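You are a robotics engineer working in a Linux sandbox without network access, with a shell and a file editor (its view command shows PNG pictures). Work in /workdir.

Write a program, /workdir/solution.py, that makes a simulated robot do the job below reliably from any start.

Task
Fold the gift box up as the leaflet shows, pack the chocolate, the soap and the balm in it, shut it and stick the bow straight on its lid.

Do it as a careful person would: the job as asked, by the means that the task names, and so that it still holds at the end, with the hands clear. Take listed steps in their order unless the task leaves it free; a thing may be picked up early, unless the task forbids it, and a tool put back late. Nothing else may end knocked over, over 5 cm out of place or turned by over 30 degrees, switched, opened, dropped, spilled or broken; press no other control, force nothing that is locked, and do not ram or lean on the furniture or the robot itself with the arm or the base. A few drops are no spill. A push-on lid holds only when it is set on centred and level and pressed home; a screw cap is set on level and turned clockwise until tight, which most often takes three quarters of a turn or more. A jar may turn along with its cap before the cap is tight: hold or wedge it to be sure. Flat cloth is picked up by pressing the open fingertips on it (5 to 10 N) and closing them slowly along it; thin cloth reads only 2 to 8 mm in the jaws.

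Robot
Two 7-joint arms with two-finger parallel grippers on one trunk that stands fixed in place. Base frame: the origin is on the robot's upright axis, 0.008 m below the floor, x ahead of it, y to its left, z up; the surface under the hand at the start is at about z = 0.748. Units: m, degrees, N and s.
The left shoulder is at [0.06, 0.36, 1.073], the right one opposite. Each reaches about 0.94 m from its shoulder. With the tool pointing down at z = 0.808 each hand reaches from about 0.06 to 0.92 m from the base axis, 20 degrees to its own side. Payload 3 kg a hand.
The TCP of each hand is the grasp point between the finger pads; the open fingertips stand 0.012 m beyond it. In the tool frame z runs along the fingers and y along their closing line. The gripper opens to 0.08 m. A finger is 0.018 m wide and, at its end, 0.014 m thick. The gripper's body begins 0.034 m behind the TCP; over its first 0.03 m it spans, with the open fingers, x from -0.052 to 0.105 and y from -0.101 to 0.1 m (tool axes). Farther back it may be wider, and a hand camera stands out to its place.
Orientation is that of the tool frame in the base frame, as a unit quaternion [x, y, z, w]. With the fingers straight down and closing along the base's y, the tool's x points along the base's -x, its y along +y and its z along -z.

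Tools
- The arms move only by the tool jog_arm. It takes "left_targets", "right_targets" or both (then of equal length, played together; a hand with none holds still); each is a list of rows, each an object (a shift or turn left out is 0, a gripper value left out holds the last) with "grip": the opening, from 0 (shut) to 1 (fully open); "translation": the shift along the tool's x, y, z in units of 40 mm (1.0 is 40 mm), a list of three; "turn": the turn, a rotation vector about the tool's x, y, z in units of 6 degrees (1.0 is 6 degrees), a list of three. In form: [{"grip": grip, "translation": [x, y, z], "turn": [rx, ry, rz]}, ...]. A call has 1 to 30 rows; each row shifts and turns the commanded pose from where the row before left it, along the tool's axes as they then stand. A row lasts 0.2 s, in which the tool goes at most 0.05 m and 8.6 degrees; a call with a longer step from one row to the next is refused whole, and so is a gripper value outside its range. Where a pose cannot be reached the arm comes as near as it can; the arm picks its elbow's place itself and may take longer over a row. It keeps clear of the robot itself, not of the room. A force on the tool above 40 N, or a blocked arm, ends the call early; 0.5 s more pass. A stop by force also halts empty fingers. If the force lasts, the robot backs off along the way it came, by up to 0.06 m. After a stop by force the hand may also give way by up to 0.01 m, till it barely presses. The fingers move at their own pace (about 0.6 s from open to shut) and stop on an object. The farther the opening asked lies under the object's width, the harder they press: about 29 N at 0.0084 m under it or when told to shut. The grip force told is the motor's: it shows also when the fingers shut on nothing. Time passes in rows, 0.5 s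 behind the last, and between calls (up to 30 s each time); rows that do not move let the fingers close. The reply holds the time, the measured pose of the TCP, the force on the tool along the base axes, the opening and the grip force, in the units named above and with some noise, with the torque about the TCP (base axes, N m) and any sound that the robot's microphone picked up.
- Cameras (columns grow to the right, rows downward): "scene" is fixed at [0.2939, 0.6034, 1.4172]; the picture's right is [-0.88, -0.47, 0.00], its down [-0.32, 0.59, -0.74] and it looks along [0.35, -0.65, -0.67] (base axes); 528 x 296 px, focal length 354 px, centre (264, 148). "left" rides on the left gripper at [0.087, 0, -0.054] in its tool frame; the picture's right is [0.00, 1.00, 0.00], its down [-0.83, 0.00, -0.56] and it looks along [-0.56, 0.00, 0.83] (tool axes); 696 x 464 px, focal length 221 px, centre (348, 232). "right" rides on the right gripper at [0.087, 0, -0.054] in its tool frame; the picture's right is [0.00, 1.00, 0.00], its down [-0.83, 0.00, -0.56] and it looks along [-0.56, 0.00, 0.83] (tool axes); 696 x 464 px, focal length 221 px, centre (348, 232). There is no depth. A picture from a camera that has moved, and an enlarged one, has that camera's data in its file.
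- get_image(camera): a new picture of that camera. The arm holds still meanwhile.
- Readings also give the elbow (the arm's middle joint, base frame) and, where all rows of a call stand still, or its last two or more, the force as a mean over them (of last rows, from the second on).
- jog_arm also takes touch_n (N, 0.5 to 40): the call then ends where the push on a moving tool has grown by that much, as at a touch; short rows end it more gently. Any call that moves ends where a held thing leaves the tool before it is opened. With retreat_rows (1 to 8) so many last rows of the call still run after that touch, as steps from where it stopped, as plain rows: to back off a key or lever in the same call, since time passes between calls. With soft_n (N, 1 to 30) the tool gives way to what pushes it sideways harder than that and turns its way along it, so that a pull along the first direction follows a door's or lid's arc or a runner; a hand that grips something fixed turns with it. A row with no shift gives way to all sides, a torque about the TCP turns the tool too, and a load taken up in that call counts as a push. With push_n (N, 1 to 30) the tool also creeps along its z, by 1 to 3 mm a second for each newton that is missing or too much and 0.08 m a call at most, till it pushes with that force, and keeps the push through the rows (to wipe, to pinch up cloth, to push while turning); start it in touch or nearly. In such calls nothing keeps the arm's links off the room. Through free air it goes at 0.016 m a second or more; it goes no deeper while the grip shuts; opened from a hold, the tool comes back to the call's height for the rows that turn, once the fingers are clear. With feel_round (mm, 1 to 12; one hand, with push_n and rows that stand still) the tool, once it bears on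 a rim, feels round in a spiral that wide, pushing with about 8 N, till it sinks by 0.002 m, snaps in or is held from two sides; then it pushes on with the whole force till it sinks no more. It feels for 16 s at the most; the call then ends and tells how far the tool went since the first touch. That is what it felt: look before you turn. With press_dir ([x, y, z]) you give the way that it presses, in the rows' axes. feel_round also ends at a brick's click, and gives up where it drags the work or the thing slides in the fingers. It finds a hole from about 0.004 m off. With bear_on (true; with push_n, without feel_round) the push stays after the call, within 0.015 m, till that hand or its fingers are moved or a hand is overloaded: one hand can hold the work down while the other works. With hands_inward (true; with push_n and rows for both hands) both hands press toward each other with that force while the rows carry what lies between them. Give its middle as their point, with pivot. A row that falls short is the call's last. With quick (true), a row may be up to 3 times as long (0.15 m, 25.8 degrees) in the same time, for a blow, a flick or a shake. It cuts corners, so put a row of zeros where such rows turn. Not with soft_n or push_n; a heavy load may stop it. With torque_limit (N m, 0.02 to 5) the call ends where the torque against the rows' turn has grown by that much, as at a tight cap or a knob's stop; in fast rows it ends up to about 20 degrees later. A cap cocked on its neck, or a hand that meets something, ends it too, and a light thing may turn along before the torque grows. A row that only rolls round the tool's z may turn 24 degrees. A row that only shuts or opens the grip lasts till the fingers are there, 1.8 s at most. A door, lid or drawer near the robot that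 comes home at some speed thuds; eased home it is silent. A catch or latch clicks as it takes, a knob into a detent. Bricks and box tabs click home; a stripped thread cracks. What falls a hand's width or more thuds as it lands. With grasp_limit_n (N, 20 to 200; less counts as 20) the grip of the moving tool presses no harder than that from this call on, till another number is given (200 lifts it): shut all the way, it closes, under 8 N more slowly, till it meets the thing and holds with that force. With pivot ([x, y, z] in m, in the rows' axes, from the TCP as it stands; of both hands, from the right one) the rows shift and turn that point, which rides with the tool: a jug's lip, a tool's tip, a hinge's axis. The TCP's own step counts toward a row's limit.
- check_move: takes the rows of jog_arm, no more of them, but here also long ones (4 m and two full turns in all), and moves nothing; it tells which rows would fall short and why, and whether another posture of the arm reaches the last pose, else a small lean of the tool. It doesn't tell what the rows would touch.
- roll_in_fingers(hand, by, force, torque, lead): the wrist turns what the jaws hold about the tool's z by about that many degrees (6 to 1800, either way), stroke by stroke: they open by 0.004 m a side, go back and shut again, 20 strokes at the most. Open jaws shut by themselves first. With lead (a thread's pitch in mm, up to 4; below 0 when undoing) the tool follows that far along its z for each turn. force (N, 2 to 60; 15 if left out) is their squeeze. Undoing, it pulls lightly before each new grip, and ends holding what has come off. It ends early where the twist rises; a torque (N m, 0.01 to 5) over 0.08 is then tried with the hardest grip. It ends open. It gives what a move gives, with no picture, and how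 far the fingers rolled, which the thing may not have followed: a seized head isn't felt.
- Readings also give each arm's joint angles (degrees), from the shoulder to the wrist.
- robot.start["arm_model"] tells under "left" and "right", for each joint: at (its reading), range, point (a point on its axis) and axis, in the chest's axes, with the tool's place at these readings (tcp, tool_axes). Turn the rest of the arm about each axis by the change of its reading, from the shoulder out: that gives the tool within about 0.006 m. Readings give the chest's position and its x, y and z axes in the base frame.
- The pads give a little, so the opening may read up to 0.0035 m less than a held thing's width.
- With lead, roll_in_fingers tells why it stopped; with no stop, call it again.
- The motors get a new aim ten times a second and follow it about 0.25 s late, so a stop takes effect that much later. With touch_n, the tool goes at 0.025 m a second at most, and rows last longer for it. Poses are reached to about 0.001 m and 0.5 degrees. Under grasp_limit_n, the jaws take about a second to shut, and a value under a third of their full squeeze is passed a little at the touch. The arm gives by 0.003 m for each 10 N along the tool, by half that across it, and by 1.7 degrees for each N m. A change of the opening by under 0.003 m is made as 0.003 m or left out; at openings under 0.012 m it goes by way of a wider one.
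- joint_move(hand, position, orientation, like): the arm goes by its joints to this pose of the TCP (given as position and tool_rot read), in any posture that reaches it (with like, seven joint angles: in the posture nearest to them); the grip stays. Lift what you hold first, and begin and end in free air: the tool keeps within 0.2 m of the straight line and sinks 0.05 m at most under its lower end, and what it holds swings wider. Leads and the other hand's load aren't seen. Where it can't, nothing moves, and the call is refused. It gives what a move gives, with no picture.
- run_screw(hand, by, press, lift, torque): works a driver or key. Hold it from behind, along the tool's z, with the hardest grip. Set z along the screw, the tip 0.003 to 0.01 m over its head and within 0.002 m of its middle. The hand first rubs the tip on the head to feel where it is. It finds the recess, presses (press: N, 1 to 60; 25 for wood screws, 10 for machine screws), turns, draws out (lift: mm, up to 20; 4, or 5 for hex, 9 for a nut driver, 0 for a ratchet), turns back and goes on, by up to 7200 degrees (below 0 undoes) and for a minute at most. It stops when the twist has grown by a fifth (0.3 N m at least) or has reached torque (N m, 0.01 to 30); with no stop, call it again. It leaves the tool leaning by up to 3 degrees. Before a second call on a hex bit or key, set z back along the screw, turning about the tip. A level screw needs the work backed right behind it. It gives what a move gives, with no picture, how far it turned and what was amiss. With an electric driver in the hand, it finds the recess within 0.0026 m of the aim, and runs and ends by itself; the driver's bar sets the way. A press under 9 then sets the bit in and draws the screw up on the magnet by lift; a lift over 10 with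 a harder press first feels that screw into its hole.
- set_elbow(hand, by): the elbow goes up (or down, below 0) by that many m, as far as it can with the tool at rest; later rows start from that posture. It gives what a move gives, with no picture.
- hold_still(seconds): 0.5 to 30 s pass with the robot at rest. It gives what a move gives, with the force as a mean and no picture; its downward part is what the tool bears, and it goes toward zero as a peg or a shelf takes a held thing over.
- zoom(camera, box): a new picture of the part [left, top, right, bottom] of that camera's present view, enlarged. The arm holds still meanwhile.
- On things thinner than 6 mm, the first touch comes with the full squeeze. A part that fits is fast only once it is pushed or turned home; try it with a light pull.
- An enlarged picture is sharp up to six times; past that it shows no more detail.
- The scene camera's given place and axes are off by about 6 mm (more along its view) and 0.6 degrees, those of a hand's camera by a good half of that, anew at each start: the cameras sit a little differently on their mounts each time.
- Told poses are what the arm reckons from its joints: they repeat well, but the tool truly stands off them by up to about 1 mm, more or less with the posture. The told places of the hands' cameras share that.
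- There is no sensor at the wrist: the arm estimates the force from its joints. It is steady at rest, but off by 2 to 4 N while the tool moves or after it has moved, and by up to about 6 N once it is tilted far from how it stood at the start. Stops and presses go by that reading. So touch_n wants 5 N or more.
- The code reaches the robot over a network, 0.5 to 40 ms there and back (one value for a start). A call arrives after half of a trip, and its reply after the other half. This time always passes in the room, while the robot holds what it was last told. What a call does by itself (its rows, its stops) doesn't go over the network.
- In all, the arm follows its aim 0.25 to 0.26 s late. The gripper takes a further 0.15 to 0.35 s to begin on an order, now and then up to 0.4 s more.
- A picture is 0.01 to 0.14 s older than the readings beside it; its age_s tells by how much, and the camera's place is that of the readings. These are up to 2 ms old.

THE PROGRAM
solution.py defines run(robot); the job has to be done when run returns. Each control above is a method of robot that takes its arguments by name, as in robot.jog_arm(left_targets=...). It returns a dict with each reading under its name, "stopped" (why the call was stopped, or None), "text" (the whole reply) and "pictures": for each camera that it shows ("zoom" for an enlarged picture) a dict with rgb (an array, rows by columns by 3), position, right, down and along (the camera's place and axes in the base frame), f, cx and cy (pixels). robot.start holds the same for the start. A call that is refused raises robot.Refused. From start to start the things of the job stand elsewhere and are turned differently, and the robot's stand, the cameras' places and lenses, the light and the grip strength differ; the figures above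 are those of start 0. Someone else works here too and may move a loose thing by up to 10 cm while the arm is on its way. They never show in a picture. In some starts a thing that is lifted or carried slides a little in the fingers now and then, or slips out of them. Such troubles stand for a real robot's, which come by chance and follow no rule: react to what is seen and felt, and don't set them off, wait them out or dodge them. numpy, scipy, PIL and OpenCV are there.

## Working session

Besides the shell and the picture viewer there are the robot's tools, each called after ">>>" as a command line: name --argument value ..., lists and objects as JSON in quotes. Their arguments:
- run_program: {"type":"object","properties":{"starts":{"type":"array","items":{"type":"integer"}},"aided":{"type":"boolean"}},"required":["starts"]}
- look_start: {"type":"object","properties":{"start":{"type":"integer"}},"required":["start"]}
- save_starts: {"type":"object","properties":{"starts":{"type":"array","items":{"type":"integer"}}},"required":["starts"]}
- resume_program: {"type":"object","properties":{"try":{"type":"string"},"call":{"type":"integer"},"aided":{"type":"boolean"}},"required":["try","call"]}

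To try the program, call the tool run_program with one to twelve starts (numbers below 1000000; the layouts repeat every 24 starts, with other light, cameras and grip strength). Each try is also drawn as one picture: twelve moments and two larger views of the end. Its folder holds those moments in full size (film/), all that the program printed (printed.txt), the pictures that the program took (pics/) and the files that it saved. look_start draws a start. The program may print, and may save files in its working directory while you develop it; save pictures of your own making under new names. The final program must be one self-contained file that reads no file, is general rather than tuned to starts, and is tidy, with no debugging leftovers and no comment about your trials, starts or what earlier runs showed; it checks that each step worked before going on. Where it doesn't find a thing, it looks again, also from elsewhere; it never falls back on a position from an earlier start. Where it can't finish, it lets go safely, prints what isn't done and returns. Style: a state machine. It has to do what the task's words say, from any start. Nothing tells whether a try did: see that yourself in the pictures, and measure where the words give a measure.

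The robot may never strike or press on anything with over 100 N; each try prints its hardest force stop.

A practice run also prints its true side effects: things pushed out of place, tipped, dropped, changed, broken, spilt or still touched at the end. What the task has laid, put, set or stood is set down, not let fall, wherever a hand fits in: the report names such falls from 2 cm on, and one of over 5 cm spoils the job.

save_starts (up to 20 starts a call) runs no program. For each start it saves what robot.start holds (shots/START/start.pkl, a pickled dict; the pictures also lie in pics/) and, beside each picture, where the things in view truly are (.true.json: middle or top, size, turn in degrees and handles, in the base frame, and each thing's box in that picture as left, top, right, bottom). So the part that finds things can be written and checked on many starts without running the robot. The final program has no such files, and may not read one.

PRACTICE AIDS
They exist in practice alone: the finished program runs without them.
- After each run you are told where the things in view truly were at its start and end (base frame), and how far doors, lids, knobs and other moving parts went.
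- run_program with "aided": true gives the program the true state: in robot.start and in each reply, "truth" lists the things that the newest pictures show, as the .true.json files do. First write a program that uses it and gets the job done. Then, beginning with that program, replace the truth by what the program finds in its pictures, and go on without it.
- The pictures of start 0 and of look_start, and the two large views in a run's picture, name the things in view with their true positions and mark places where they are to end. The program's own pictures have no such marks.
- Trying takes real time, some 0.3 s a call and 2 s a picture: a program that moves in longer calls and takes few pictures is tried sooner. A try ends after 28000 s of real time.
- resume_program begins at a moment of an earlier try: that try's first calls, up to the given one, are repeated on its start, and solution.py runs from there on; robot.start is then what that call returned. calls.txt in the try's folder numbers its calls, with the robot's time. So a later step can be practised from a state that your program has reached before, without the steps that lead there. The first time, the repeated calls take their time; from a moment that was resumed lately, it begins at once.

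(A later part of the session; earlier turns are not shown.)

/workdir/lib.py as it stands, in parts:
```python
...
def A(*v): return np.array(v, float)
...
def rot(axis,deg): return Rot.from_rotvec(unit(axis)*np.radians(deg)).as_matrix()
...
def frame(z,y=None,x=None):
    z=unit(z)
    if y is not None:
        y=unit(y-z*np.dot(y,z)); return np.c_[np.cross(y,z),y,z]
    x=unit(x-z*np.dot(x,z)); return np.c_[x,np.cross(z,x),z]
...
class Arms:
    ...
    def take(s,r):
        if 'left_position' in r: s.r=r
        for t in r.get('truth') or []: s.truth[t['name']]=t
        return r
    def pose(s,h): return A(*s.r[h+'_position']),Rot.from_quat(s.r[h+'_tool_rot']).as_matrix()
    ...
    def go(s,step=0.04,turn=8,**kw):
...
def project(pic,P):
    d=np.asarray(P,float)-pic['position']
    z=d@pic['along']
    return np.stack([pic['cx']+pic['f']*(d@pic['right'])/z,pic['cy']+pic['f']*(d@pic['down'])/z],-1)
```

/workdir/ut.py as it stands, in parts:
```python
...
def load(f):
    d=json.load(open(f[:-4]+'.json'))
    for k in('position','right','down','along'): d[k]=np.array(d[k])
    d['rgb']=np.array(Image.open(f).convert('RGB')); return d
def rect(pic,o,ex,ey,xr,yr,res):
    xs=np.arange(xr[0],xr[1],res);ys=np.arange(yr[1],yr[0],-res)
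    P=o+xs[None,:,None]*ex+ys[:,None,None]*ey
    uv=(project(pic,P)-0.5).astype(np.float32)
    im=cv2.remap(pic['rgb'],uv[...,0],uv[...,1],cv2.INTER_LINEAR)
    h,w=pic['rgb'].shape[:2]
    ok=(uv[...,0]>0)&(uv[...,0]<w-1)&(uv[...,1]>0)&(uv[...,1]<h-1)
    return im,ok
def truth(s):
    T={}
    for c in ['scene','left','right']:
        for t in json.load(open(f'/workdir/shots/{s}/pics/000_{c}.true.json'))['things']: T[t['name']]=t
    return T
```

```bash
cd /workdir && ls && cat lib.py && cat exp.py && cat t1.py && cat mk.sh last.sh ut.py mont.py
```

```text
__pycache__
exp.py
last.sh
lib.py
mk.sh
mont.py
pics
runs
shots
solution.py
start0
t1.py
tmp
ut.py
import numpy as np, cv2, json
from scipy.spatial.transform import Rotation as Rot, Slerp

def A(*v): return np.array(v, float)
def unit(v):
    v=np.asarray(v,float); return v/np.linalg.norm(v)
def rot(axis,deg): return Rot.from_rotvec(unit(axis)*np.radians(deg)).as_matrix()
X,Y,Z=np.eye(3)
def frame(z,y=None,x=None):
    z=unit(z)
    if y is not None:
        y=unit(y-z*np.dot(y,z)); return np.c_[np.cross(y,z),y,z]
    x=unit(x-z*np.dot(x,z)); return np.c_[x,np.cross(z,x),z]
DOWN=frame(-Z,Y)
def ang(Ra,Rb): return np.degrees(Rot.from_matrix(Ra.T@Rb).magnitude())

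class Arms:
    def __init__(s,robot):
        s.robot=robot; s.r=robot.start; s.truth={}
        s.grip={h:min(1,s.r[h+'_width']/0.08) for h in('left','right')}
        s.cmd={}
        s.take(robot.start); s.sync()
    def take(s,r):
        if 'left_position' in r: s.r=r
        for t in r.get('truth') or []: s.truth[t['name']]=t
        return r
    def pose(s,h): return A(*s.r[h+'_position']),Rot.from_quat(s.r[h+'_tool_rot']).as_matrix()
    def sync(s):
        for h in('left','right'): s.cmd[h]=s.pose(h)
    def rows(s,h,poses):
        p,R=s.cmd[h]; out=[]
        for q in poses:
            row={'translation':(R.T@(q[0]-p)/0.04).tolist(),'turn':(np.degrees(Rot.from_matrix(R.T@q[1]).as_rotvec())/6).tolist()}
            if len(q)>2 and q[2] is not None: row['grip']=float(np.clip(q[2]/0.08,0,1))
            out.append(row); p,R=q[0],q[1]
        return out
    def play(s,paths,**kw):
        n=len(next(iter(paths.values())))
        for i in range(0,n,30):
            args={h+'_targets':s.rows(h,P[i:i+30]) for h,P in paths.items()}
            r=s.take(s.robot.jog_arm(**args,**kw))
            for h,P in paths.items(): s.cmd[h]=P[i:i+30][-1][:2]
            if r['stopped']:
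                s.sync(); break
        return r
    def go(s,step=0.04,turn=8,**kw):
        goals={h:kw.pop(h) for h in('left','right') if h in kw}
        goals={h:(g if isinstance(g,list) else [g]) for h,g in goals.items()}
        m=len(next(iter(goals.values())))
        paths={h:[] for h in goals}; cur={h:s.cmd[h] for h in goals}
        for k in range(m):
            n=max(1,*[int(np.ceil(max(np.linalg.norm(g[k][0]-cur[h][0])/step,ang(g[k][1],cur[h][1])/turn)-1e-6)) for h,g in goals.items()])
            for h,g in goals.items():
                p,R=cur[h]; q=g[k]; rv=Rot.from_matrix(R.T@q[1]).as_rotvec()
                for i in range(1,n+1):
                    paths[h].append((p+(q[0]-p)*i/n,R@Rot.from_rotvec(rv*i/n).as_matrix(),q[2] if len(q)>2 else None))
                cur[h]=q[:2]
        return s.play(paths,**kw)
def project(pic,P):
    d=np.asarray(P,float)-pic['position']
    z=d@pic['along']
    return np.stack([pic['cx']+pic['f']*(d@pic['right'])/z,pic['cy']+pic['f']*(d@pic['down'])/z],-1)
LOG=open('log.txt','w')
def log(*a): print(*a,file=LOG,flush=True)
def short(n): return ''.join(w[0] for w in n.split()[2:]) if n!='gift box lid' else 'lid'
class Box:
    def __init__(s,t):
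        s.o=A(*t['centre'])-A(0,0,0.001); s.R=rot(Z,t['yaw']); s.u,s.v=s.R[:,0],s.R[:,1]
    def P(s,u,v,z): return s.o+s.R@A(u,v,z)/1000
    def loc(s,p): return s.R.T@(A(*p)-s.o)*1000
def at(P,R,off,g=None): return (P-R@A(*off)/1000,R,g)
def state(a,tag,r=None,B=None,hands='lr'):
    r=r or a.r
    T={t['name']:t for t in r.get('truth') or []}
    s=' '.join(f"{short(n)}={t['now']:.0f}" for n,t in sorted(T.items()) if 'now' in t and abs(t['now'])>0.4)
    b=T.get('gift box')
    q=a.r
    extra=[l[:110] for l in r['text'].split('\n') if not l.startswith(('t:','left_','right_','chest','left joints','right joints','taken'))]
    extra=['TOUCH' if 'as much as was asked' in l else l for l in extra]
    f=lambda v,d=0:','.join(f'{x:.{d}f}' for x in v)
    pos=' '.join(f"{h[0]}[{f(B.loc(q[h+'_position']),1) if B else ''}]F[{f(B.R.T@A(*q[h+'_force']))}]" for h in('left','right') if h[0] in hands)
    log(tag,q['t'],s,'|',b and f"{f(B.loc(b['centre']))} y{b['yaw']:.0f} t{b['tilt']}",pos,*extra)
def run(robot):
    a=Arms(robot)
    def probe(tag,**paths):
        r=robot.check_move(**{h+'_targets':a.rows(h,P) for h,P in paths.items()})
        log(tag,r['text'][:600],[k for k in r if k not in('text','truth','pictures','stopped')])
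    def pair(tag,RL,RR,y0,g=0.0,dx=0):
        ys=[0.2]+list(y0-0.004*np.arange(28))
        probe(f'{tag} row2 gap={y0+0.1:.3f}',left=[(A(0.55+dx,y,0.95),RL,g) for y in ys],right=[(A(0.55,-0.1,0.95),RR,g)]*29)
    pair('ends',DOWN,DOWN,0.19)
    L,R=frame(-Z,x=Y),frame(-Z,x=-Y)
    pair('blocks',L,R,0.09)
    pair('lean45',rot(X,-45)@L,rot(X,45)@R,0.02)
    pair('horiz',rot(X,-85)@L,rot(X,85)@R,0.02)
    for y in(0.05,0.15,0.27):
      for x in (0.42,0.47):
        probe(f'low x{x} y{y}',left=[(A(x,y,0.85),rot(Y,-40)@L)]+[(A(x,y,0.735),rot(Y,-t)@L) for t in range(50,95,5)])
#!/bin/bash
cd /workdir; cat "$@" > solution.py; python3 -m py_compile solution.py
#!/bin/bash
ls -d /workdir/runs/*/ | tail -${1:-1}
import json,numpy as np,cv2,glob,pickle
from PIL import Image
from lib import *
def load(f):
    d=json.load(open(f[:-4]+'.json'))
    for k in('position','right','down','along'): d[k]=np.array(d[k])
    d['rgb']=np.array(Image.open(f).convert('RGB')); return d
def rect(pic,o,ex,ey,xr,yr,res):
    xs=np.arange(xr[0],xr[1],res);ys=np.arange(yr[1],yr[0],-res)
    P=o+xs[None,:,None]*ex+ys[:,None,None]*ey
    uv=(project(pic,P)-0.5).astype(np.float32)
    im=cv2.remap(pic['rgb'],uv[...,0],uv[...,1],cv2.INTER_LINEAR)
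    h,w=pic['rgb'].shape[:2]
    ok=(uv[...,0]>0)&(uv[...,0]<w-1)&(uv[...,1]>0)&(uv[...,1]<h-1)
    return im,ok
def truth(s):
    T={}
    for c in ['scene','left','right']:
        for t in json.load(open(f'/workdir/shots/{s}/pics/000_{c}.true.json'))['things']: T[t['name']]=t
    return T
import sys,glob
from PIL import Image, ImageDraw
def mont(files,out,cols=3,w=None):
    ims=[Image.open(f).convert('RGB') for f in files]
    if w: ims=[i.resize((w,int(i.size[1]*w/i.size[0])),Image.LANCZOS) for i in ims]
    W=max(i.size[0] for i in ims);H=max(i.size[1] for i in ims)
    rows=(len(ims)+cols-1)//cols
    M=Image.new('RGB',(W*cols,H*rows))
    for k,(i,f) in enumerate(zip(ims,files)):
        ImageDraw.Draw(i).text((3,3),f.split('/')[-1],fill=(255,255,0))
        M.paste(i,((k%cols)*W,(k//cols)*H))
    M.save(out)
if __name__=='__main__':
    out=sys.argv[1];cols=int(sys.argv[2]);w=int(sys.argv[3])
    mont(sys.argv[4:],out,cols,w or None)
```

View /workdir/start0/pics/000_scene.png

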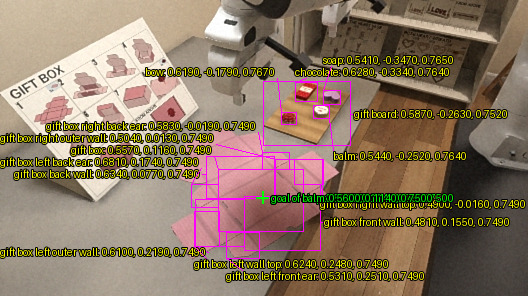

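```bash
cd /workdir && ls runs runs/004_start0/pics && python3 mont.py tmp/leaf.png 3 520 runs/004_start0/pics/00[3-8]*.png
```

```text
runs:
003_start0
004_start0
005_start1
006_start19
007_start19
008_start19
009_start19
010_start19
011_start19
012_start19
013_start19
014_start19
015_start19
016_start19
017_start19
018_start19

runs/004_start0/pics:
000_left.json
000_left.png
000_right.json
000_right.png
000_scene.json
000_scene.png
002_left.json
002_left.png
003_zoom.json
003_zoom.png
004_zoom.json
004_zoom.png
005_zoom.json
005_zoom.png
006_zoom.json
006_zoom.png
007_zoom.json
007_zoom.png
008_zoom.json
008_zoom.png
009_right.json
009_right.png
010_zoom.json
010_zoom.png
011_zoom.json
011_zoom.png
012_zoom.json
012_zoom.png
013_zoom.json
013_zoom.png
016_left.json
016_left.png
017_zoom.json
017_zoom.png
018_zoom.json
018_zoom.png
019_zoom.json
019_zoom.png
020_zoom.json
020_zoom.png
021_zoom.json
021_zoom.png
022_zoom.json
022_zoom.png
023_zoom.json
023_zoom.png
024_zoom.json
024_zoom.png
025_zoom.json
025_zoom.png
```

View /workdir/tmp/leaf.png

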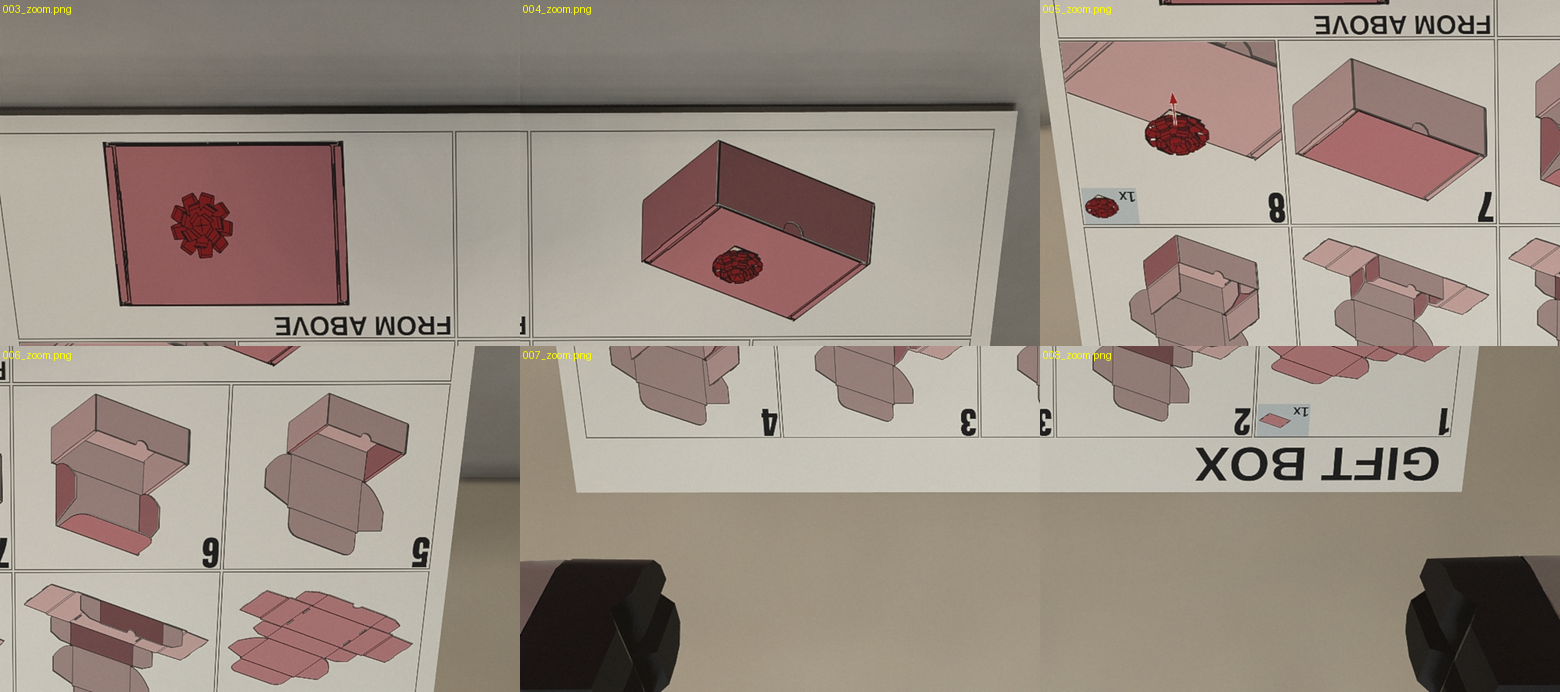

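```bash
cd /workdir && cat > geo.py <<'EOF'
"""clearance checker, box frame, mm. panels(angles) ; hand(p,R,w) ; clear(...) ; draw(...)"""
import numpy as np, cv2
from scipy.spatial import ConvexHull
from lib import A,unit,rot,X,Y,Z,frame
EAR=[(0,2.3),(48.5,2.3),(52.5,6),(52.5,42.5),(27,56.5),(0,58.5)]
WING=[(0,3),(22,12),(37,27),(52.5,50),(52.5,87),(0,106)]
def panels(**k):
    g=lambda n:k.get(n,0)
    P={}
    def add(n,o,a,b,pts): P[n]=np.array([o+a*x+b*y for x,y in pts])
    rc=lambda w,h:[(-w,0),(w,0),(w,h),(-w,h)]
    add('base',A(0,-56,0),X,Y,rc(85.7,112))
    for n,s in(('f',-1),('b',1)):
        R=rot(X,s*g(n)); d=R@Y*s; nn=R@Z; o=A(0,56*s,0)
        add(n,o,X,d,rc(83.5,60))
        for m,t in(('l',-1),('r',1)):
            e=np.radians(g(m+n+'e')); add(m+n+'e',o+X*83.5*t,X*t*np.cos(e)+nn*np.sin(e),d,EAR)
    o=o+d*60; R=rot(X,g('b')+g('lid')); d=R@Y; nn=R@Z
    add('lid',o,X,d,rc(77.5,110))
    for m,t in(('l',-1),('r',1)):
        e=np.radians(g(m+'w')); add(m+'w',o+X*77.5*t,X*t*np.cos(e)+nn*np.sin(e),d,WING)
    add('tuck',o+d*110,X,rot(X,g('b')+g('lid')+g('tuck'))@Y,[(-74,0),(74,0),(74,35),(68,49),(54,55),(-54,55),(-68,49),(-74,35)])
    for m,t in(('l',-1),('r',1)):
        o=A(85.7*t,0,0); a=0
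        for n,L,w0,w1 in(('o',60,56,56),('t',4.7,55,55),('i',59.5,54,51)):
            a+=np.radians(g(m+n)); d=X*t*np.cos(a)+Z*np.sin(a)
            add(m+n,o,Y,d,[(-w0,0),(w0,0),(w1,L),(-w1,L)]); o=o+d*L
    if 'T' in k:
        R,c=k['T']; P={n:(q-c)@R.T+c for n,q in P.items()}
    return P
def fr(*L): return np.array([(x,y,z) for z,x0,x1,y0,y1 in L for x in(x0,x1) for y in(y0,y1)],float)
def hand(p,R,w=0):
    H={}
    for n,s in(('f+',1),('f-',-1)):
        a=s*w/2
        H[n+'t']=fr((12,-9,9,a,a+s*14),(-6,-9,9,a,a+s*15))
        H[n+'k']=fr((-6,-9,9,a+s,a+s*15),(-25,-10.5,10.5,a+s,a+s*25),(-37,-10.5,10.5,a+s,a+s*25))
    H['body']=fr((-35,-19,19,-100,100),(-60,-26,26,-102,102),(-100,-31,31,-102,102),(-125,-31,31,-98,98))
    H['block']=fr((-48,-52,-30,-20,20),(-85,-52,-30,-20,20))
    H['cam']=fr((-48,72,106,-15,15),(-85,72,108,-15,15))
    H['brk']=fr((-62,25,72,-15,15),(-85,25,72,-15,15))
    H['wrist']=np.array([(46*np.cos(t),46*np.sin(t),z) for t in np.arange(12)*np.pi/6 for z in(-108,-260)])
    return {n:q@R.T+p for n,q in H.items()}
def samp(q,d=2.5):
    c=q.mean(0); out=[]
    for a,b in zip(q,np.roll(q,-1,0)):
        n=int(np.linalg.norm(b-a)/d)+1; e=a+(b-a)*(np.arange(n)/n)[:,None]
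        out+=[c+(e-c)*s for s in np.linspace(1,0.05,12)]
    return np.vstack(out)
def hs(q):
    h=ConvexHull(q); E={tuple(sorted((s[i],s[i-1]))) for s in h.simplices for i in range(3)}
    return np.vstack([q[a]+(q[b]-q[a])*np.linspace(0,1,25)[:,None] for a,b in E])
def dist(q,pts):
    e=ConvexHull(q).equations
    return (pts@e[:,:3].T+e[:,3]).max(1).min()
def clear(H,P=None,H2=None,lim=8,edge=-1e9):
    out=[]
    S={n:samp(q) for n,q in (P or {}).items()}
    S.update({'o.'+n:hs(q) for n,q in (H2 or {}).items()})
    for n,q in H.items():
        s=hs(q); d=np.maximum(s[:,2]+0.75,edge-s[:,1]).min()
        if d<lim: out.append(f'{n}/table {d:.0f}')
        lo,hi=q.min(0)-lim,q.max(0)+lim
        for m,s in S.items():
            s=s[((s>lo)&(s<hi)).all(1)]
            if len(s):
                d=dist(q,s)
                if d<lim: out.append(f'{n}/{m} {d:.0f}')
    return ', '.join(out)
def draw(scenes,out,views=((0,0),(90,0),(0,90)),S=300,sc=0.6,c=(0,0,70)):
    rows=[]
    for az,el in views:
        row=[]
        V=rot(Z,az)@rot(X,-el)
        for items in scenes:
            im=np.full((S,S,3),255,np.uint8)
            f=lambda q:np.int32(np.c_[S/2+sc*((q-c)@V[:,0]),S/2-sc*((q-c)@V[:,2])]*8)
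            for D,col in zip(items,[(60,60,220),(200,80,0),(0,150,0)]):
                for n,q in D.items(): cv2.polylines(im,[cv2.convexHull(f(q))],True,col,1,cv2.LINE_AA,3)
            row.append(im)
        rows.append(np.hstack(row))
    cv2.imwrite(out,np.vstack(rows))
EOF
python3 - <<'EOF'
from ut import *
for s in range(24):
    T=truth(s); b=T['gift box']; o=A(*b['centre']); R=rot(Z,b['yaw'])
    g=T['gift board']; c=R.T@(A(*g['centre'])-o)*1000
    Rb=rot(Z,g['yaw']-b['yaw']); sz=g['size']
    cs=[(c+Rb@A(i*sz[0]*500,j*sz[1]*500,0))[:2].round().astype(int).tolist() for i in(-1,1) for j in(-1,1)]
    cs.sort()
    print(s,np.round(o[:2],2),round(b['yaw']+90),cs[:2],[n for n in T if not n.startswith('gift box') and n not in('chocolate','soap','balm','bow','gift board')])
EOF
ls runs/007_start19/pics runs/012_start19/pics| head -40
```

```text
0 [0.56 0.12] -27 [[161, 217], [233, 63]] []
1 [0.58 0.23] -2 [[260, 217], [318, -57]] []
runs/007_start19/pics:
000_left.json
000_left.png
000_right.json
000_right.png
000_scene.json
000_scene.png
045_scene.json
045_scene.png

runs/012_start19/pics:
000_left.json
000_left.png
000_right.json
000_right.png
000_scene.json
000_scene.png
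031_left.json
031_left.pngTraceback (most recent call last):
  File "<stdin>", line 4, in <module>
KeyError: 'gift board'
```

```bash
cd /workdir && python3 - <<'EOF'
from ut import *
ims=[]
for s in range(24):
    T=truth(s); b=T['gift box']; o=A(*b['centre'])
    acc=None
    for c in('right','left','scene'):
        p=load(f'shots/{s}/pics/000_{c}.png')
        im,ok=rect(p,A(0,0,o[2]),-Y,X,(-0.55,0.45),(0.35,1.05),0.004)
        acc=im if acc is None else np.where(ok[...,None],im,acc)
    acc=np.ascontiguousarray(acc); cv2.putText(acc,str(s),(3,15),0,0.5,(255,255,0),1); ims.append(acc)
Image.fromarray(np.vstack([np.hstack(ims[i:i+6]) for i in range(0,24,6)])).save('tmp/all.png')
EOF
```

```text
(no output)
```

View /workdir/tmp/all.png

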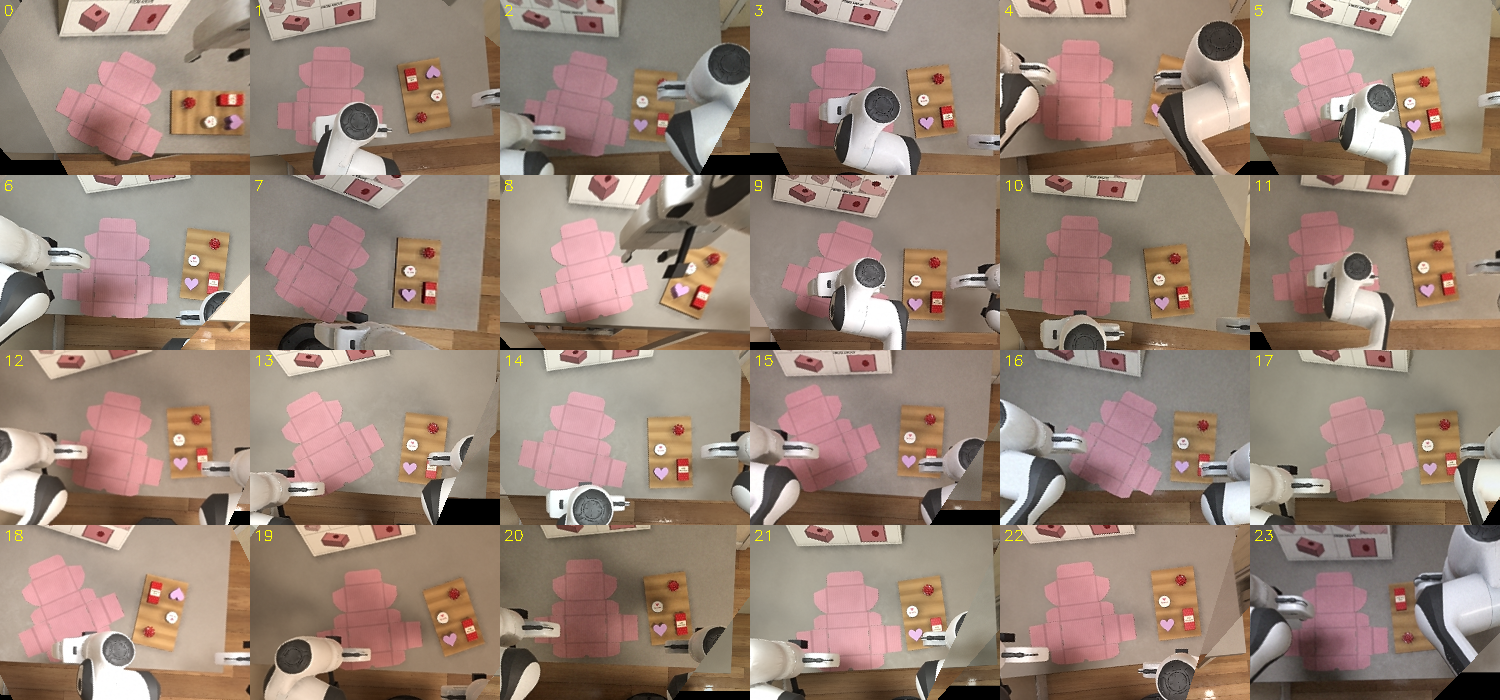

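```bash
cd /workdir && python3 - <<'EOF'
from ut import *
from geo import *
T=truth(19); b=T['gift box']; o=A(*b['centre']); R=rot(Z,b['yaw']); print(o,b['yaw'])
p=load('shots/19/pics/000_scene.png')
im,ok=rect(p,o,R[:,0],R[:,1],(-0.3,0.5),(-0.2,0.1),0.001)
for u in(40,70,120,200,300,450):
    col=im[:,300+u].astype(int); rg=col[:,0]-col[:,2]; g=np.abs(np.diff(col,axis=0)).sum(1)
    print(u,[(100-i,g[i]) for i in range(190,295) if g[i]>8 and g[i]>=g[i-3:i+4].max()])
# back fold clearances
def PF(th,u,r=48):  # pinch on the front wall, camera to the left
    d=rot(X,-th)@-Y
    return A(u,-56,0)+d*r,frame(-d,x=-X)
def PW(th,be,cam):
    d=rot(X,th)@Y; e=rot(X,th+be)@Y
    return A(118,56,0)+d*60+e*72,frame(-X,x=e*cam)
for f,th,be in((15,50,10),(15,90,10),(15,135,5),(20,138,0),(15,138,10)):
    P=panels(f=f,b=th,lid=be); L=hand(*PF(f,68),4); Rr=hand(*PW(th,be,-1),4)
    print(f,th,be,'L:',clear(L,P,edge=-75,lim=15),'| R:',clear(Rr,P,L,lim=15))
EOF
```

```text
[0.6   0.074 0.739] -84.0
40 [(-120, np.int64(17)), (-121, np.int64(17)), (-134, np.int64(34))]
70 [(-121, np.int64(14)), (-138, np.int64(25))]
120 [(-111, np.int64(17)), (-146, np.int64(23))]
200 [(-157, np.int64(24))]
300 [(-104, np.int64(15)), (-105, np.int64(15)), (-173, np.int64(43))]
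450 [(-192, np.int64(74))]
15 50 10 L: f+t/table 15, f+t/f 2, f+t/rfe 6, f+k/f 3, f+k/rfe 6, f-t/f 2, f-t/rfe 6, f-k/f 3, f-k/rfe 6 | R: f+t/rw 2, f+k/rw 3, f-t/rw 2, f-k/rw 3, cam/table 8
15 90 10 L: f+t/table 15, f+t/f 2, f+t/rfe 6, f+k/f 3, f+k/rfe 6, f-t/f 2, f-t/rfe 6, f-k/f 3, f-k/rfe 6 | R: f+t/rw 2, f+k/rw 3, f-t/rw 2, f-k/rw 3
15 135 5 L: f+t/table 15, f+t/f 2, f+t/rfe 6, f+k/f 3, f+k/rfe 6, f-t/f 2, f-t/rfe 6, f-k/f 3, f-k/rfe 6 | R: f+t/rw 2, f+k/rw 3, f-t/rw 2, f-k/rw 3, body/table -9, cam/table 9, cam/ri 6
20 138 0 L: f+t/table 15, f+t/f 2, f+t/rfe 6, f+k/f 3, f+k/rfe 6, f-t/f 2, f-t/rfe 6, f-k/f 3, f-k/rfe 6, body/tuck 11 | R: f+t/rw 2, f+k/rw 3, f-t/rw 2, f-k/rw 3, body/table -7, cam/table 6, cam/ri 4
15 138 10 L: f+t/table 15, f+t/f 2, f+t/rfe 6, f+k/f 3, f+k/rfe 6, f-t/f 2, f-t/rfe 6, f-k/f 3, f-k/rfe 6, body/tuck -1 | R: f+t/rw 2, f+k/rw 3, f-t/rw 2, f-k/rw 3, body/table -24, body/ri 10, cam/table 9, cam/ri 6
```

```bash
cd /workdir && cat > exp.py <<'EOF'
LOG=open('log.txt','w')
def log(*a): print(*a,file=LOG,flush=True)
SH={'front wall':'f','back wall':'b','lid':'lid','tuck flap':'tuck'}
for m in('left','right'): SH.update({m+' outer wall':m[0]+'o',m+' wall top':m[0]+'t',m+' inner wall':m[0]+'i',m+' front ear':m[0]+'fe',m+' back ear':m[0]+'be',m+' lid wing':m[0]+'w'})
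def short(n): return SH.get(n[9:],n)
HAND={1:'right',-1:'left'}
class Box:
    def __init__(s,o,yaw,side=1): s.o=o; s.yaw=yaw; s.R=rot(Z,yaw); s.side=side
    @staticmethod
    def of(t): return Box(A(*t['centre']),t['yaw'])
    def mirror(s,side): return Box(s.o,s.yaw,side)
    def moved(s,u,v,yaw): return Box(s.P(A(u,v,0)),s.yaw+yaw)
    def P(s,p): return s.o+s.R@(A(*p)*A(s.side,1,1))/1000
    def loc(s,p): return s.R.T@(A(*p)-s.o)*1000*A(s.side,1,1)
    def at(s,p,R,w=None,off=(0,0,0)):
        p=A(*p)-R@A(*off)
        if s.side<0: R=np.diag([-1,1,1])@R@np.diag([1,-1,1])
        return s.P(p),s.R@R,None if w is None else w/1000
_last={}
def state(a,tag,B=None,hands='lr',r=None,j=False):
    r=r or a.r
    T={t['name']:t for t in r.get('truth') or []}
    s=' '.join(f"{short(n)}={t['now']:.0f}" for n,t in sorted(T.items()) if 'now' in t and abs(t['now']-_last.get(n,0))>1.5 and not _last.update({n:t['now']}))
    b=T.get('gift box'); q=a.r
    extra=[l[:100] for l in r['text'].split('\n') if not l.startswith(('t:','left_','right_','chest','left joints','right joints','taken','mean'))]
    extra=['TOUCH' if 'as much as was asked' in l else l for l in extra]
    f=lambda v,d=0:','.join(f'{x+0.0:.{d}f}' for x in np.round(v,d))
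    pos=' '.join(f"{h[0].upper()}[{f(B.loc(q[h+'_position']),1)}]F[{f(B.R.T@A(*q[h+'_force']))}]w{q[h+'_width']*1000:.1f}"+(f"J[{f(q[h+'_joint angles'])}]" if j else '') for h in('left','right') if h[0] in hands)
    log(tag,q['t'],s,'|',b and f"{f(B.loc(b['centre']))} y{b['yaw']-B.yaw:.0f} t{b['tilt']}",pos,*extra)
def snap(a,B,c=(0,0,60),rad=0.2):
    pic=SCENE
    P=B.P(c); x,y=project(pic,P); k=rad*pic['f']/((P-pic['position'])@pic['along'])
    a.take(a.robot.zoom(camera='scene',box=[max(0,int(x-k)),max(0,int(y-k*0.56)),min(528,int(x+k)),min(296,int(y+k*0.56))]))
def PF(th,u,r=48):
    d=rot(X,-th)@-Y
    return A(u,-56,0)+d*r,frame(-d,x=-X)
def PW(th,be,cam=-1,u=118):
    d=rot(X,th)@Y; e=rot(X,th+be)@Y
    return A(u,56,0)+d*60+e*72,frame(-X,x=e*cam)
def up(q,dz=0,tilt=0):
    R=rot(X,tilt); c=A(0,-56,0)
    return R@(q[0]-c)+c+A(0,0,dz),R@q[1]
EOF
python3 - <<'EOF' >> exp.py
import json
d=json.load(open('/workdir/shots/19/pics/000_scene.json'))
print('SCENE={'+','.join(f"'{k}':A(*{d[k]})" for k in('position','right','down','along'))+','+','.join(f"'{k}':{d[k]}" for k in('f','cx','cy'))+'}')
EOF
cat > t1.py <<'EOF'
def run(robot):
    a=Arms(robot); B=Box.of(a.truth['gift box'])
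    D=frame(-Z,x=-Y)
    sp=lambda B,s,z:B.at((s*147,70,z),D,0,(0,0,12))
    a.go(left=sp(B,-1,100),right=sp(B,1,100),step=0.048); a.go(left=sp(B,-1,6),right=sp(B,1,6))
    zt={}
    for s,h in HAND.items():
        a.go(**{h:sp(B,s,-6)},step=0.002,touch_n=6); zt[s]=B.loc(a.pose(h)[0])[2]-12; state(a,'touch',B,h[0])
    G=B.moved(0,-56.5,-8)
    path=[B.moved(0,-58*k,-8*k) for k in np.linspace(0,1,9)]
    a.go(left=[sp(b,-1,zt[-1]-0.7) for b in path],right=[sp(b,1,zt[1]-0.7) for b in path]); state(a,'pushed',G)
    a.go(left=sp(B.moved(0,-50,-8),-1,60),right=sp(B.moved(0,-50,-8),1,60))
    B=Box.of(a.truth['gift box']); log(B.o,B.yaw)
    a.go(left=[B.at(*up(PF(60,0,110),60),50),B.at(*PF(15,68,100),50)],right=[B.at((200,100,200),frame(-Z-X,x=-Y),60),B.at(*up(PW(0,0,u=190),140),60)]); state(a,'pre',B,j=True)
    a.go(left=B.at(*PF(15,68),50),step=0.02); state(a,'in',B,'l')
    a.go(left=B.at(*PF(15,68),0)); state(a,'pinch',B,'l')
    a.go(left=B.at(*up(PF(15,68),170),0),step=0.03); state(a,'lift',B,'l',j=True)
    log({k:a.truth[k] for k in a.truth if 'right lid' in k})
    snap(a,B,rad=0.35)
EOF
./mk.sh lib.py exp.py t1.py
```

```text
(no output)
```

>>> run_program --starts '[19]' --aided true

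```text
start 19: the program ran to its end; ended at 21 s after 11 calls; force stops 0; side effects: gift box front is still touched; picture: runs/019_start19/film.png
truly, at the start (base frame, m): gift box middle [0.6, 0.074, 0.739], turned -84.0 degrees; chocolate middle [0.636, -0.328, 0.754], turned -71.0 degrees; gift box inside top [0.604, 0.075, 0.74], turned -84.0 degrees; soap middle [0.594, -0.251, 0.755], turned -71.0 degrees; balm middle [0.684, -0.221, 0.754], turned -71.0 degrees; bow middle [0.779, -0.266, 0.757], turned -71.0 degrees; gift box front wall middle [0.515, 0.065, 0.739], turned to 0.0 degrees (shut 90.0, open 0.0); gift box left front ear middle [0.505, 0.173, 0.739], turned to -0.0 degrees (shut 90.0, open 0.0); gift box left outer wall middle [0.588, 0.19, 0.739], turned to -0.0 degrees (shut 90.0, open 0.0); gift box left wall top middle [0.584, 0.222, 0.739], turned to 0.0 degrees (shut 90.0, open 0.0); gift box back wall middle [0.686, 0.083, 0.739], turned to -0.0 degrees (shut 90.0, open 0.0); gift box right front ear middle [0.528, -0.042, 0.739], turned to -0.0 degrees (shut 90.0, open 0.0); gift box left inner wall middle [0.581, 0.254, 0.739], turned to 0.0 degrees (shut 90.0, open 0.0); gift box left back ear middle [0.673, 0.191, 0.739], turned to 0.0 degrees (shut 90.0, open 0.0); gift box right outer wall middle [0.612, -0.041, 0.739], turned to -0.0 degrees (shut 90.0, open 0.0); gift box right wall top middle [0.616, -0.073, 0.739], turned to 0.0 degrees (shut 90.0, open 0.0)
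truly, at the end (base frame, m): gift box middle [0.558, 0.068, 0.889], turned -89.0 degrees; chocolate middle [0.636, -0.328, 0.754], turned -71.0 degrees; gift box inside top [0.562, 0.068, 0.889], turned -89.0 degrees; soap middle [0.594, -0.251, 0.755], turned -71.0 degrees; balm middle [0.684, -0.221, 0.754], turned -71.0 degrees; bow middle [0.779, -0.266, 0.757], turned -71.0 degrees; gift box right front ear middle [0.48, -0.042, 0.915], turned to -0.0 degrees (shut 90.0, open 0.0); gift box front wall middle [0.476, 0.067, 0.915], turned to -4.2 degrees (shut 90.0, open 0.0); gift box right lid wing middle [0.722, -0.028, 0.832], turned to 0.2 degrees (shut 90.0, open 0.0); gift box right outer wall middle [0.56, -0.048, 0.889], turned to 0.3 degrees (shut 90.0, open 0.0); gift box right wall top middle [0.561, -0.08, 0.889], turned to -0.1 degrees (shut 90.0, open 0.0); gift box right back ear middle [0.64, -0.038, 0.861], turned to 0.1 degrees (shut 90.0, open 0.0); gift box right inner wall middle [0.562, -0.112, 0.889], turned to -0.0 degrees (shut 90.0, open 0.0); gift box left front ear middle [0.475, 0.175, 0.915], turned to -0.0 degrees (shut 90.0, open 0.0); gift box lid middle [0.719, 0.072, 0.832], turned to 0.3 degrees (shut 90.0, open 0.0); gift box back wall middle [0.639, 0.07, 0.861], turned to -0.7 degrees (shut 90.0, open 0.0)
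truly, parts that move: gift box front wall turns from 90 (shut) to 0 (open) degrees: 0 at the start, -4.2 to 13.6 on the way, -4.2 at the end; gift box left front ear turns from 90 (shut) to 0 (open) degrees: -0 at the start, -0 to -0 on the way, -0 at the end; gift box left outer wall turns from 90 (shut) to 0 (open) degrees: -0 at the start, -0 to -0 on the way, -0 at the end; gift box left wall top turns from 90 (shut) to 0 (open) degrees: 0 at the start, 0 to 0 on the way, -0 at the end; gift box back wall turns from 90 (shut) to 0 (open) degrees: -0 at the start, -0.7 to -0 on the way, -0.7 at the end; gift box right front ear turns from 90 (shut) to 0 (open) degrees: -0 at the start, -0 to -0 on the way, -0 at the end; gift box left inner wall turns from 90 (shut) to 0 (open) degrees: 0 at the start, 0 to 0 on the way, 0 at the end; gift box left back ear turns from 90 (shut) to 0 (open) degrees: 0 at the start, 0 to 0 on the way, -0 at the end
```

```bash
cd /workdir && d=$(./last.sh); cat $d/log.txt; ls $d/pics | grep zoom; tail -2 $d/calls.txt | cut -c1-80
```

```text
touch 6.2  | -1,0,0 y0 t0 R[147.0,69.8,13.7]F[1,0,1]w0.0 TOUCH
touch 8.0  | -1,0,0 y0 t0 L[-146.3,70.0,12.8]F[-2,-2,2]w0.0 TOUCH
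pushed 10.3  | -1,16,0 y3 t0 L[-147.0,68.3,12.7]F[-1,-1,2]w0.0 R[146.9,68.8,13.4]F[1,3,2]w0.0
[0.56  0.069 0.739] -89.0
pre 16.1  | 0,0,0 y0 t0 L[67.0,-151.8,24.9]F[2,-1,-2]w50.4J[62,38,2,134,-114,73,82] R[189.7,188.8,139.8]F[-1,-2,-2]w59.8J[-31,74,52,80,46,61,-38]
in 17.2  | 0,0,0 y0 t0 L[66.2,-102.3,11.3]F[4,0,-1]w50.4
pinch 19.3 f=14 | 1,1,0 y0 t0 L[66.8,-103.2,11.1]F[4,-1,0]w1.8
lift 21.0 f=-4 | 1,-2,150 y0 t19 L[66.7,-102.5,181.0]F[2,0,-2]w1.8J[58,13,-1,141,-114,62,66]
{'gift box right lid wing': {'name': 'gift box right lid wing', 'centre': [0.722, -0.028, 0.832], 'handles': [[0.734, -0.049, 0.828]], 'moves': 'turns', 'axis': [-0.94, -0.02, 0.33], 'pivot': [0.72, -0.006, 0.832], 'now': 0.2, 'shut_open': [90.0, 0.0]}}
013_zoom.json
013_zoom.png
10 21.0 s jog_arm
11 21.0 s zoom
```

```bash
cd /workdir && cat > t1.py <<'EOF'
def run(robot):
    a=Arms(robot); B=Box(A(0.56,0.069,0.739),-89)
    L=lambda f,dz,t:B.at(*up(PF(f,68),dz,t),0)
    W=lambda th,be,dz,t,u=118,w=0:B.at(*up(PW(th,be,u=u),dz,t),w)
    a.go(left=[L(15,210,0)]*2,right=[W(0,0,210,-19.5,170,60),W(0,0,210,-19.5,118,60)]); state(a,'in',B,j=True)
    a.go(right=W(0,0,210,-19.5)); state(a,'pinch',B)
    for f,th,be,dz,t in((12,15,12,120,-3),(15,50,12,30,0),(15,90,10,20,0),(15,120,5,20,0),(15,137,3,20,0)):
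        a.go(left=L(f,dz,t),right=W(th,be,dz,t),turn=6); state(a,f'b{th}',B,j=th>130)
    a.take(robot.hold_still(seconds=3)); state(a,'hold',B)
    snap(a,B,rad=0.3)
    a.go(left=[L(15,20,0),L(15,10,0),L(15,0,0)],right=[W(120,0,20,0),W(100,0,10,0),W(80,0,0,0)]); state(a,'back',B)
    for be in(-15,-30,-45,-60):
        a.go(right=W(85,be,0,0)); state(a,f'lid{be}',B)
EOF
./mk.sh lib.py exp.py t1.py
```

```text
(no output)
```

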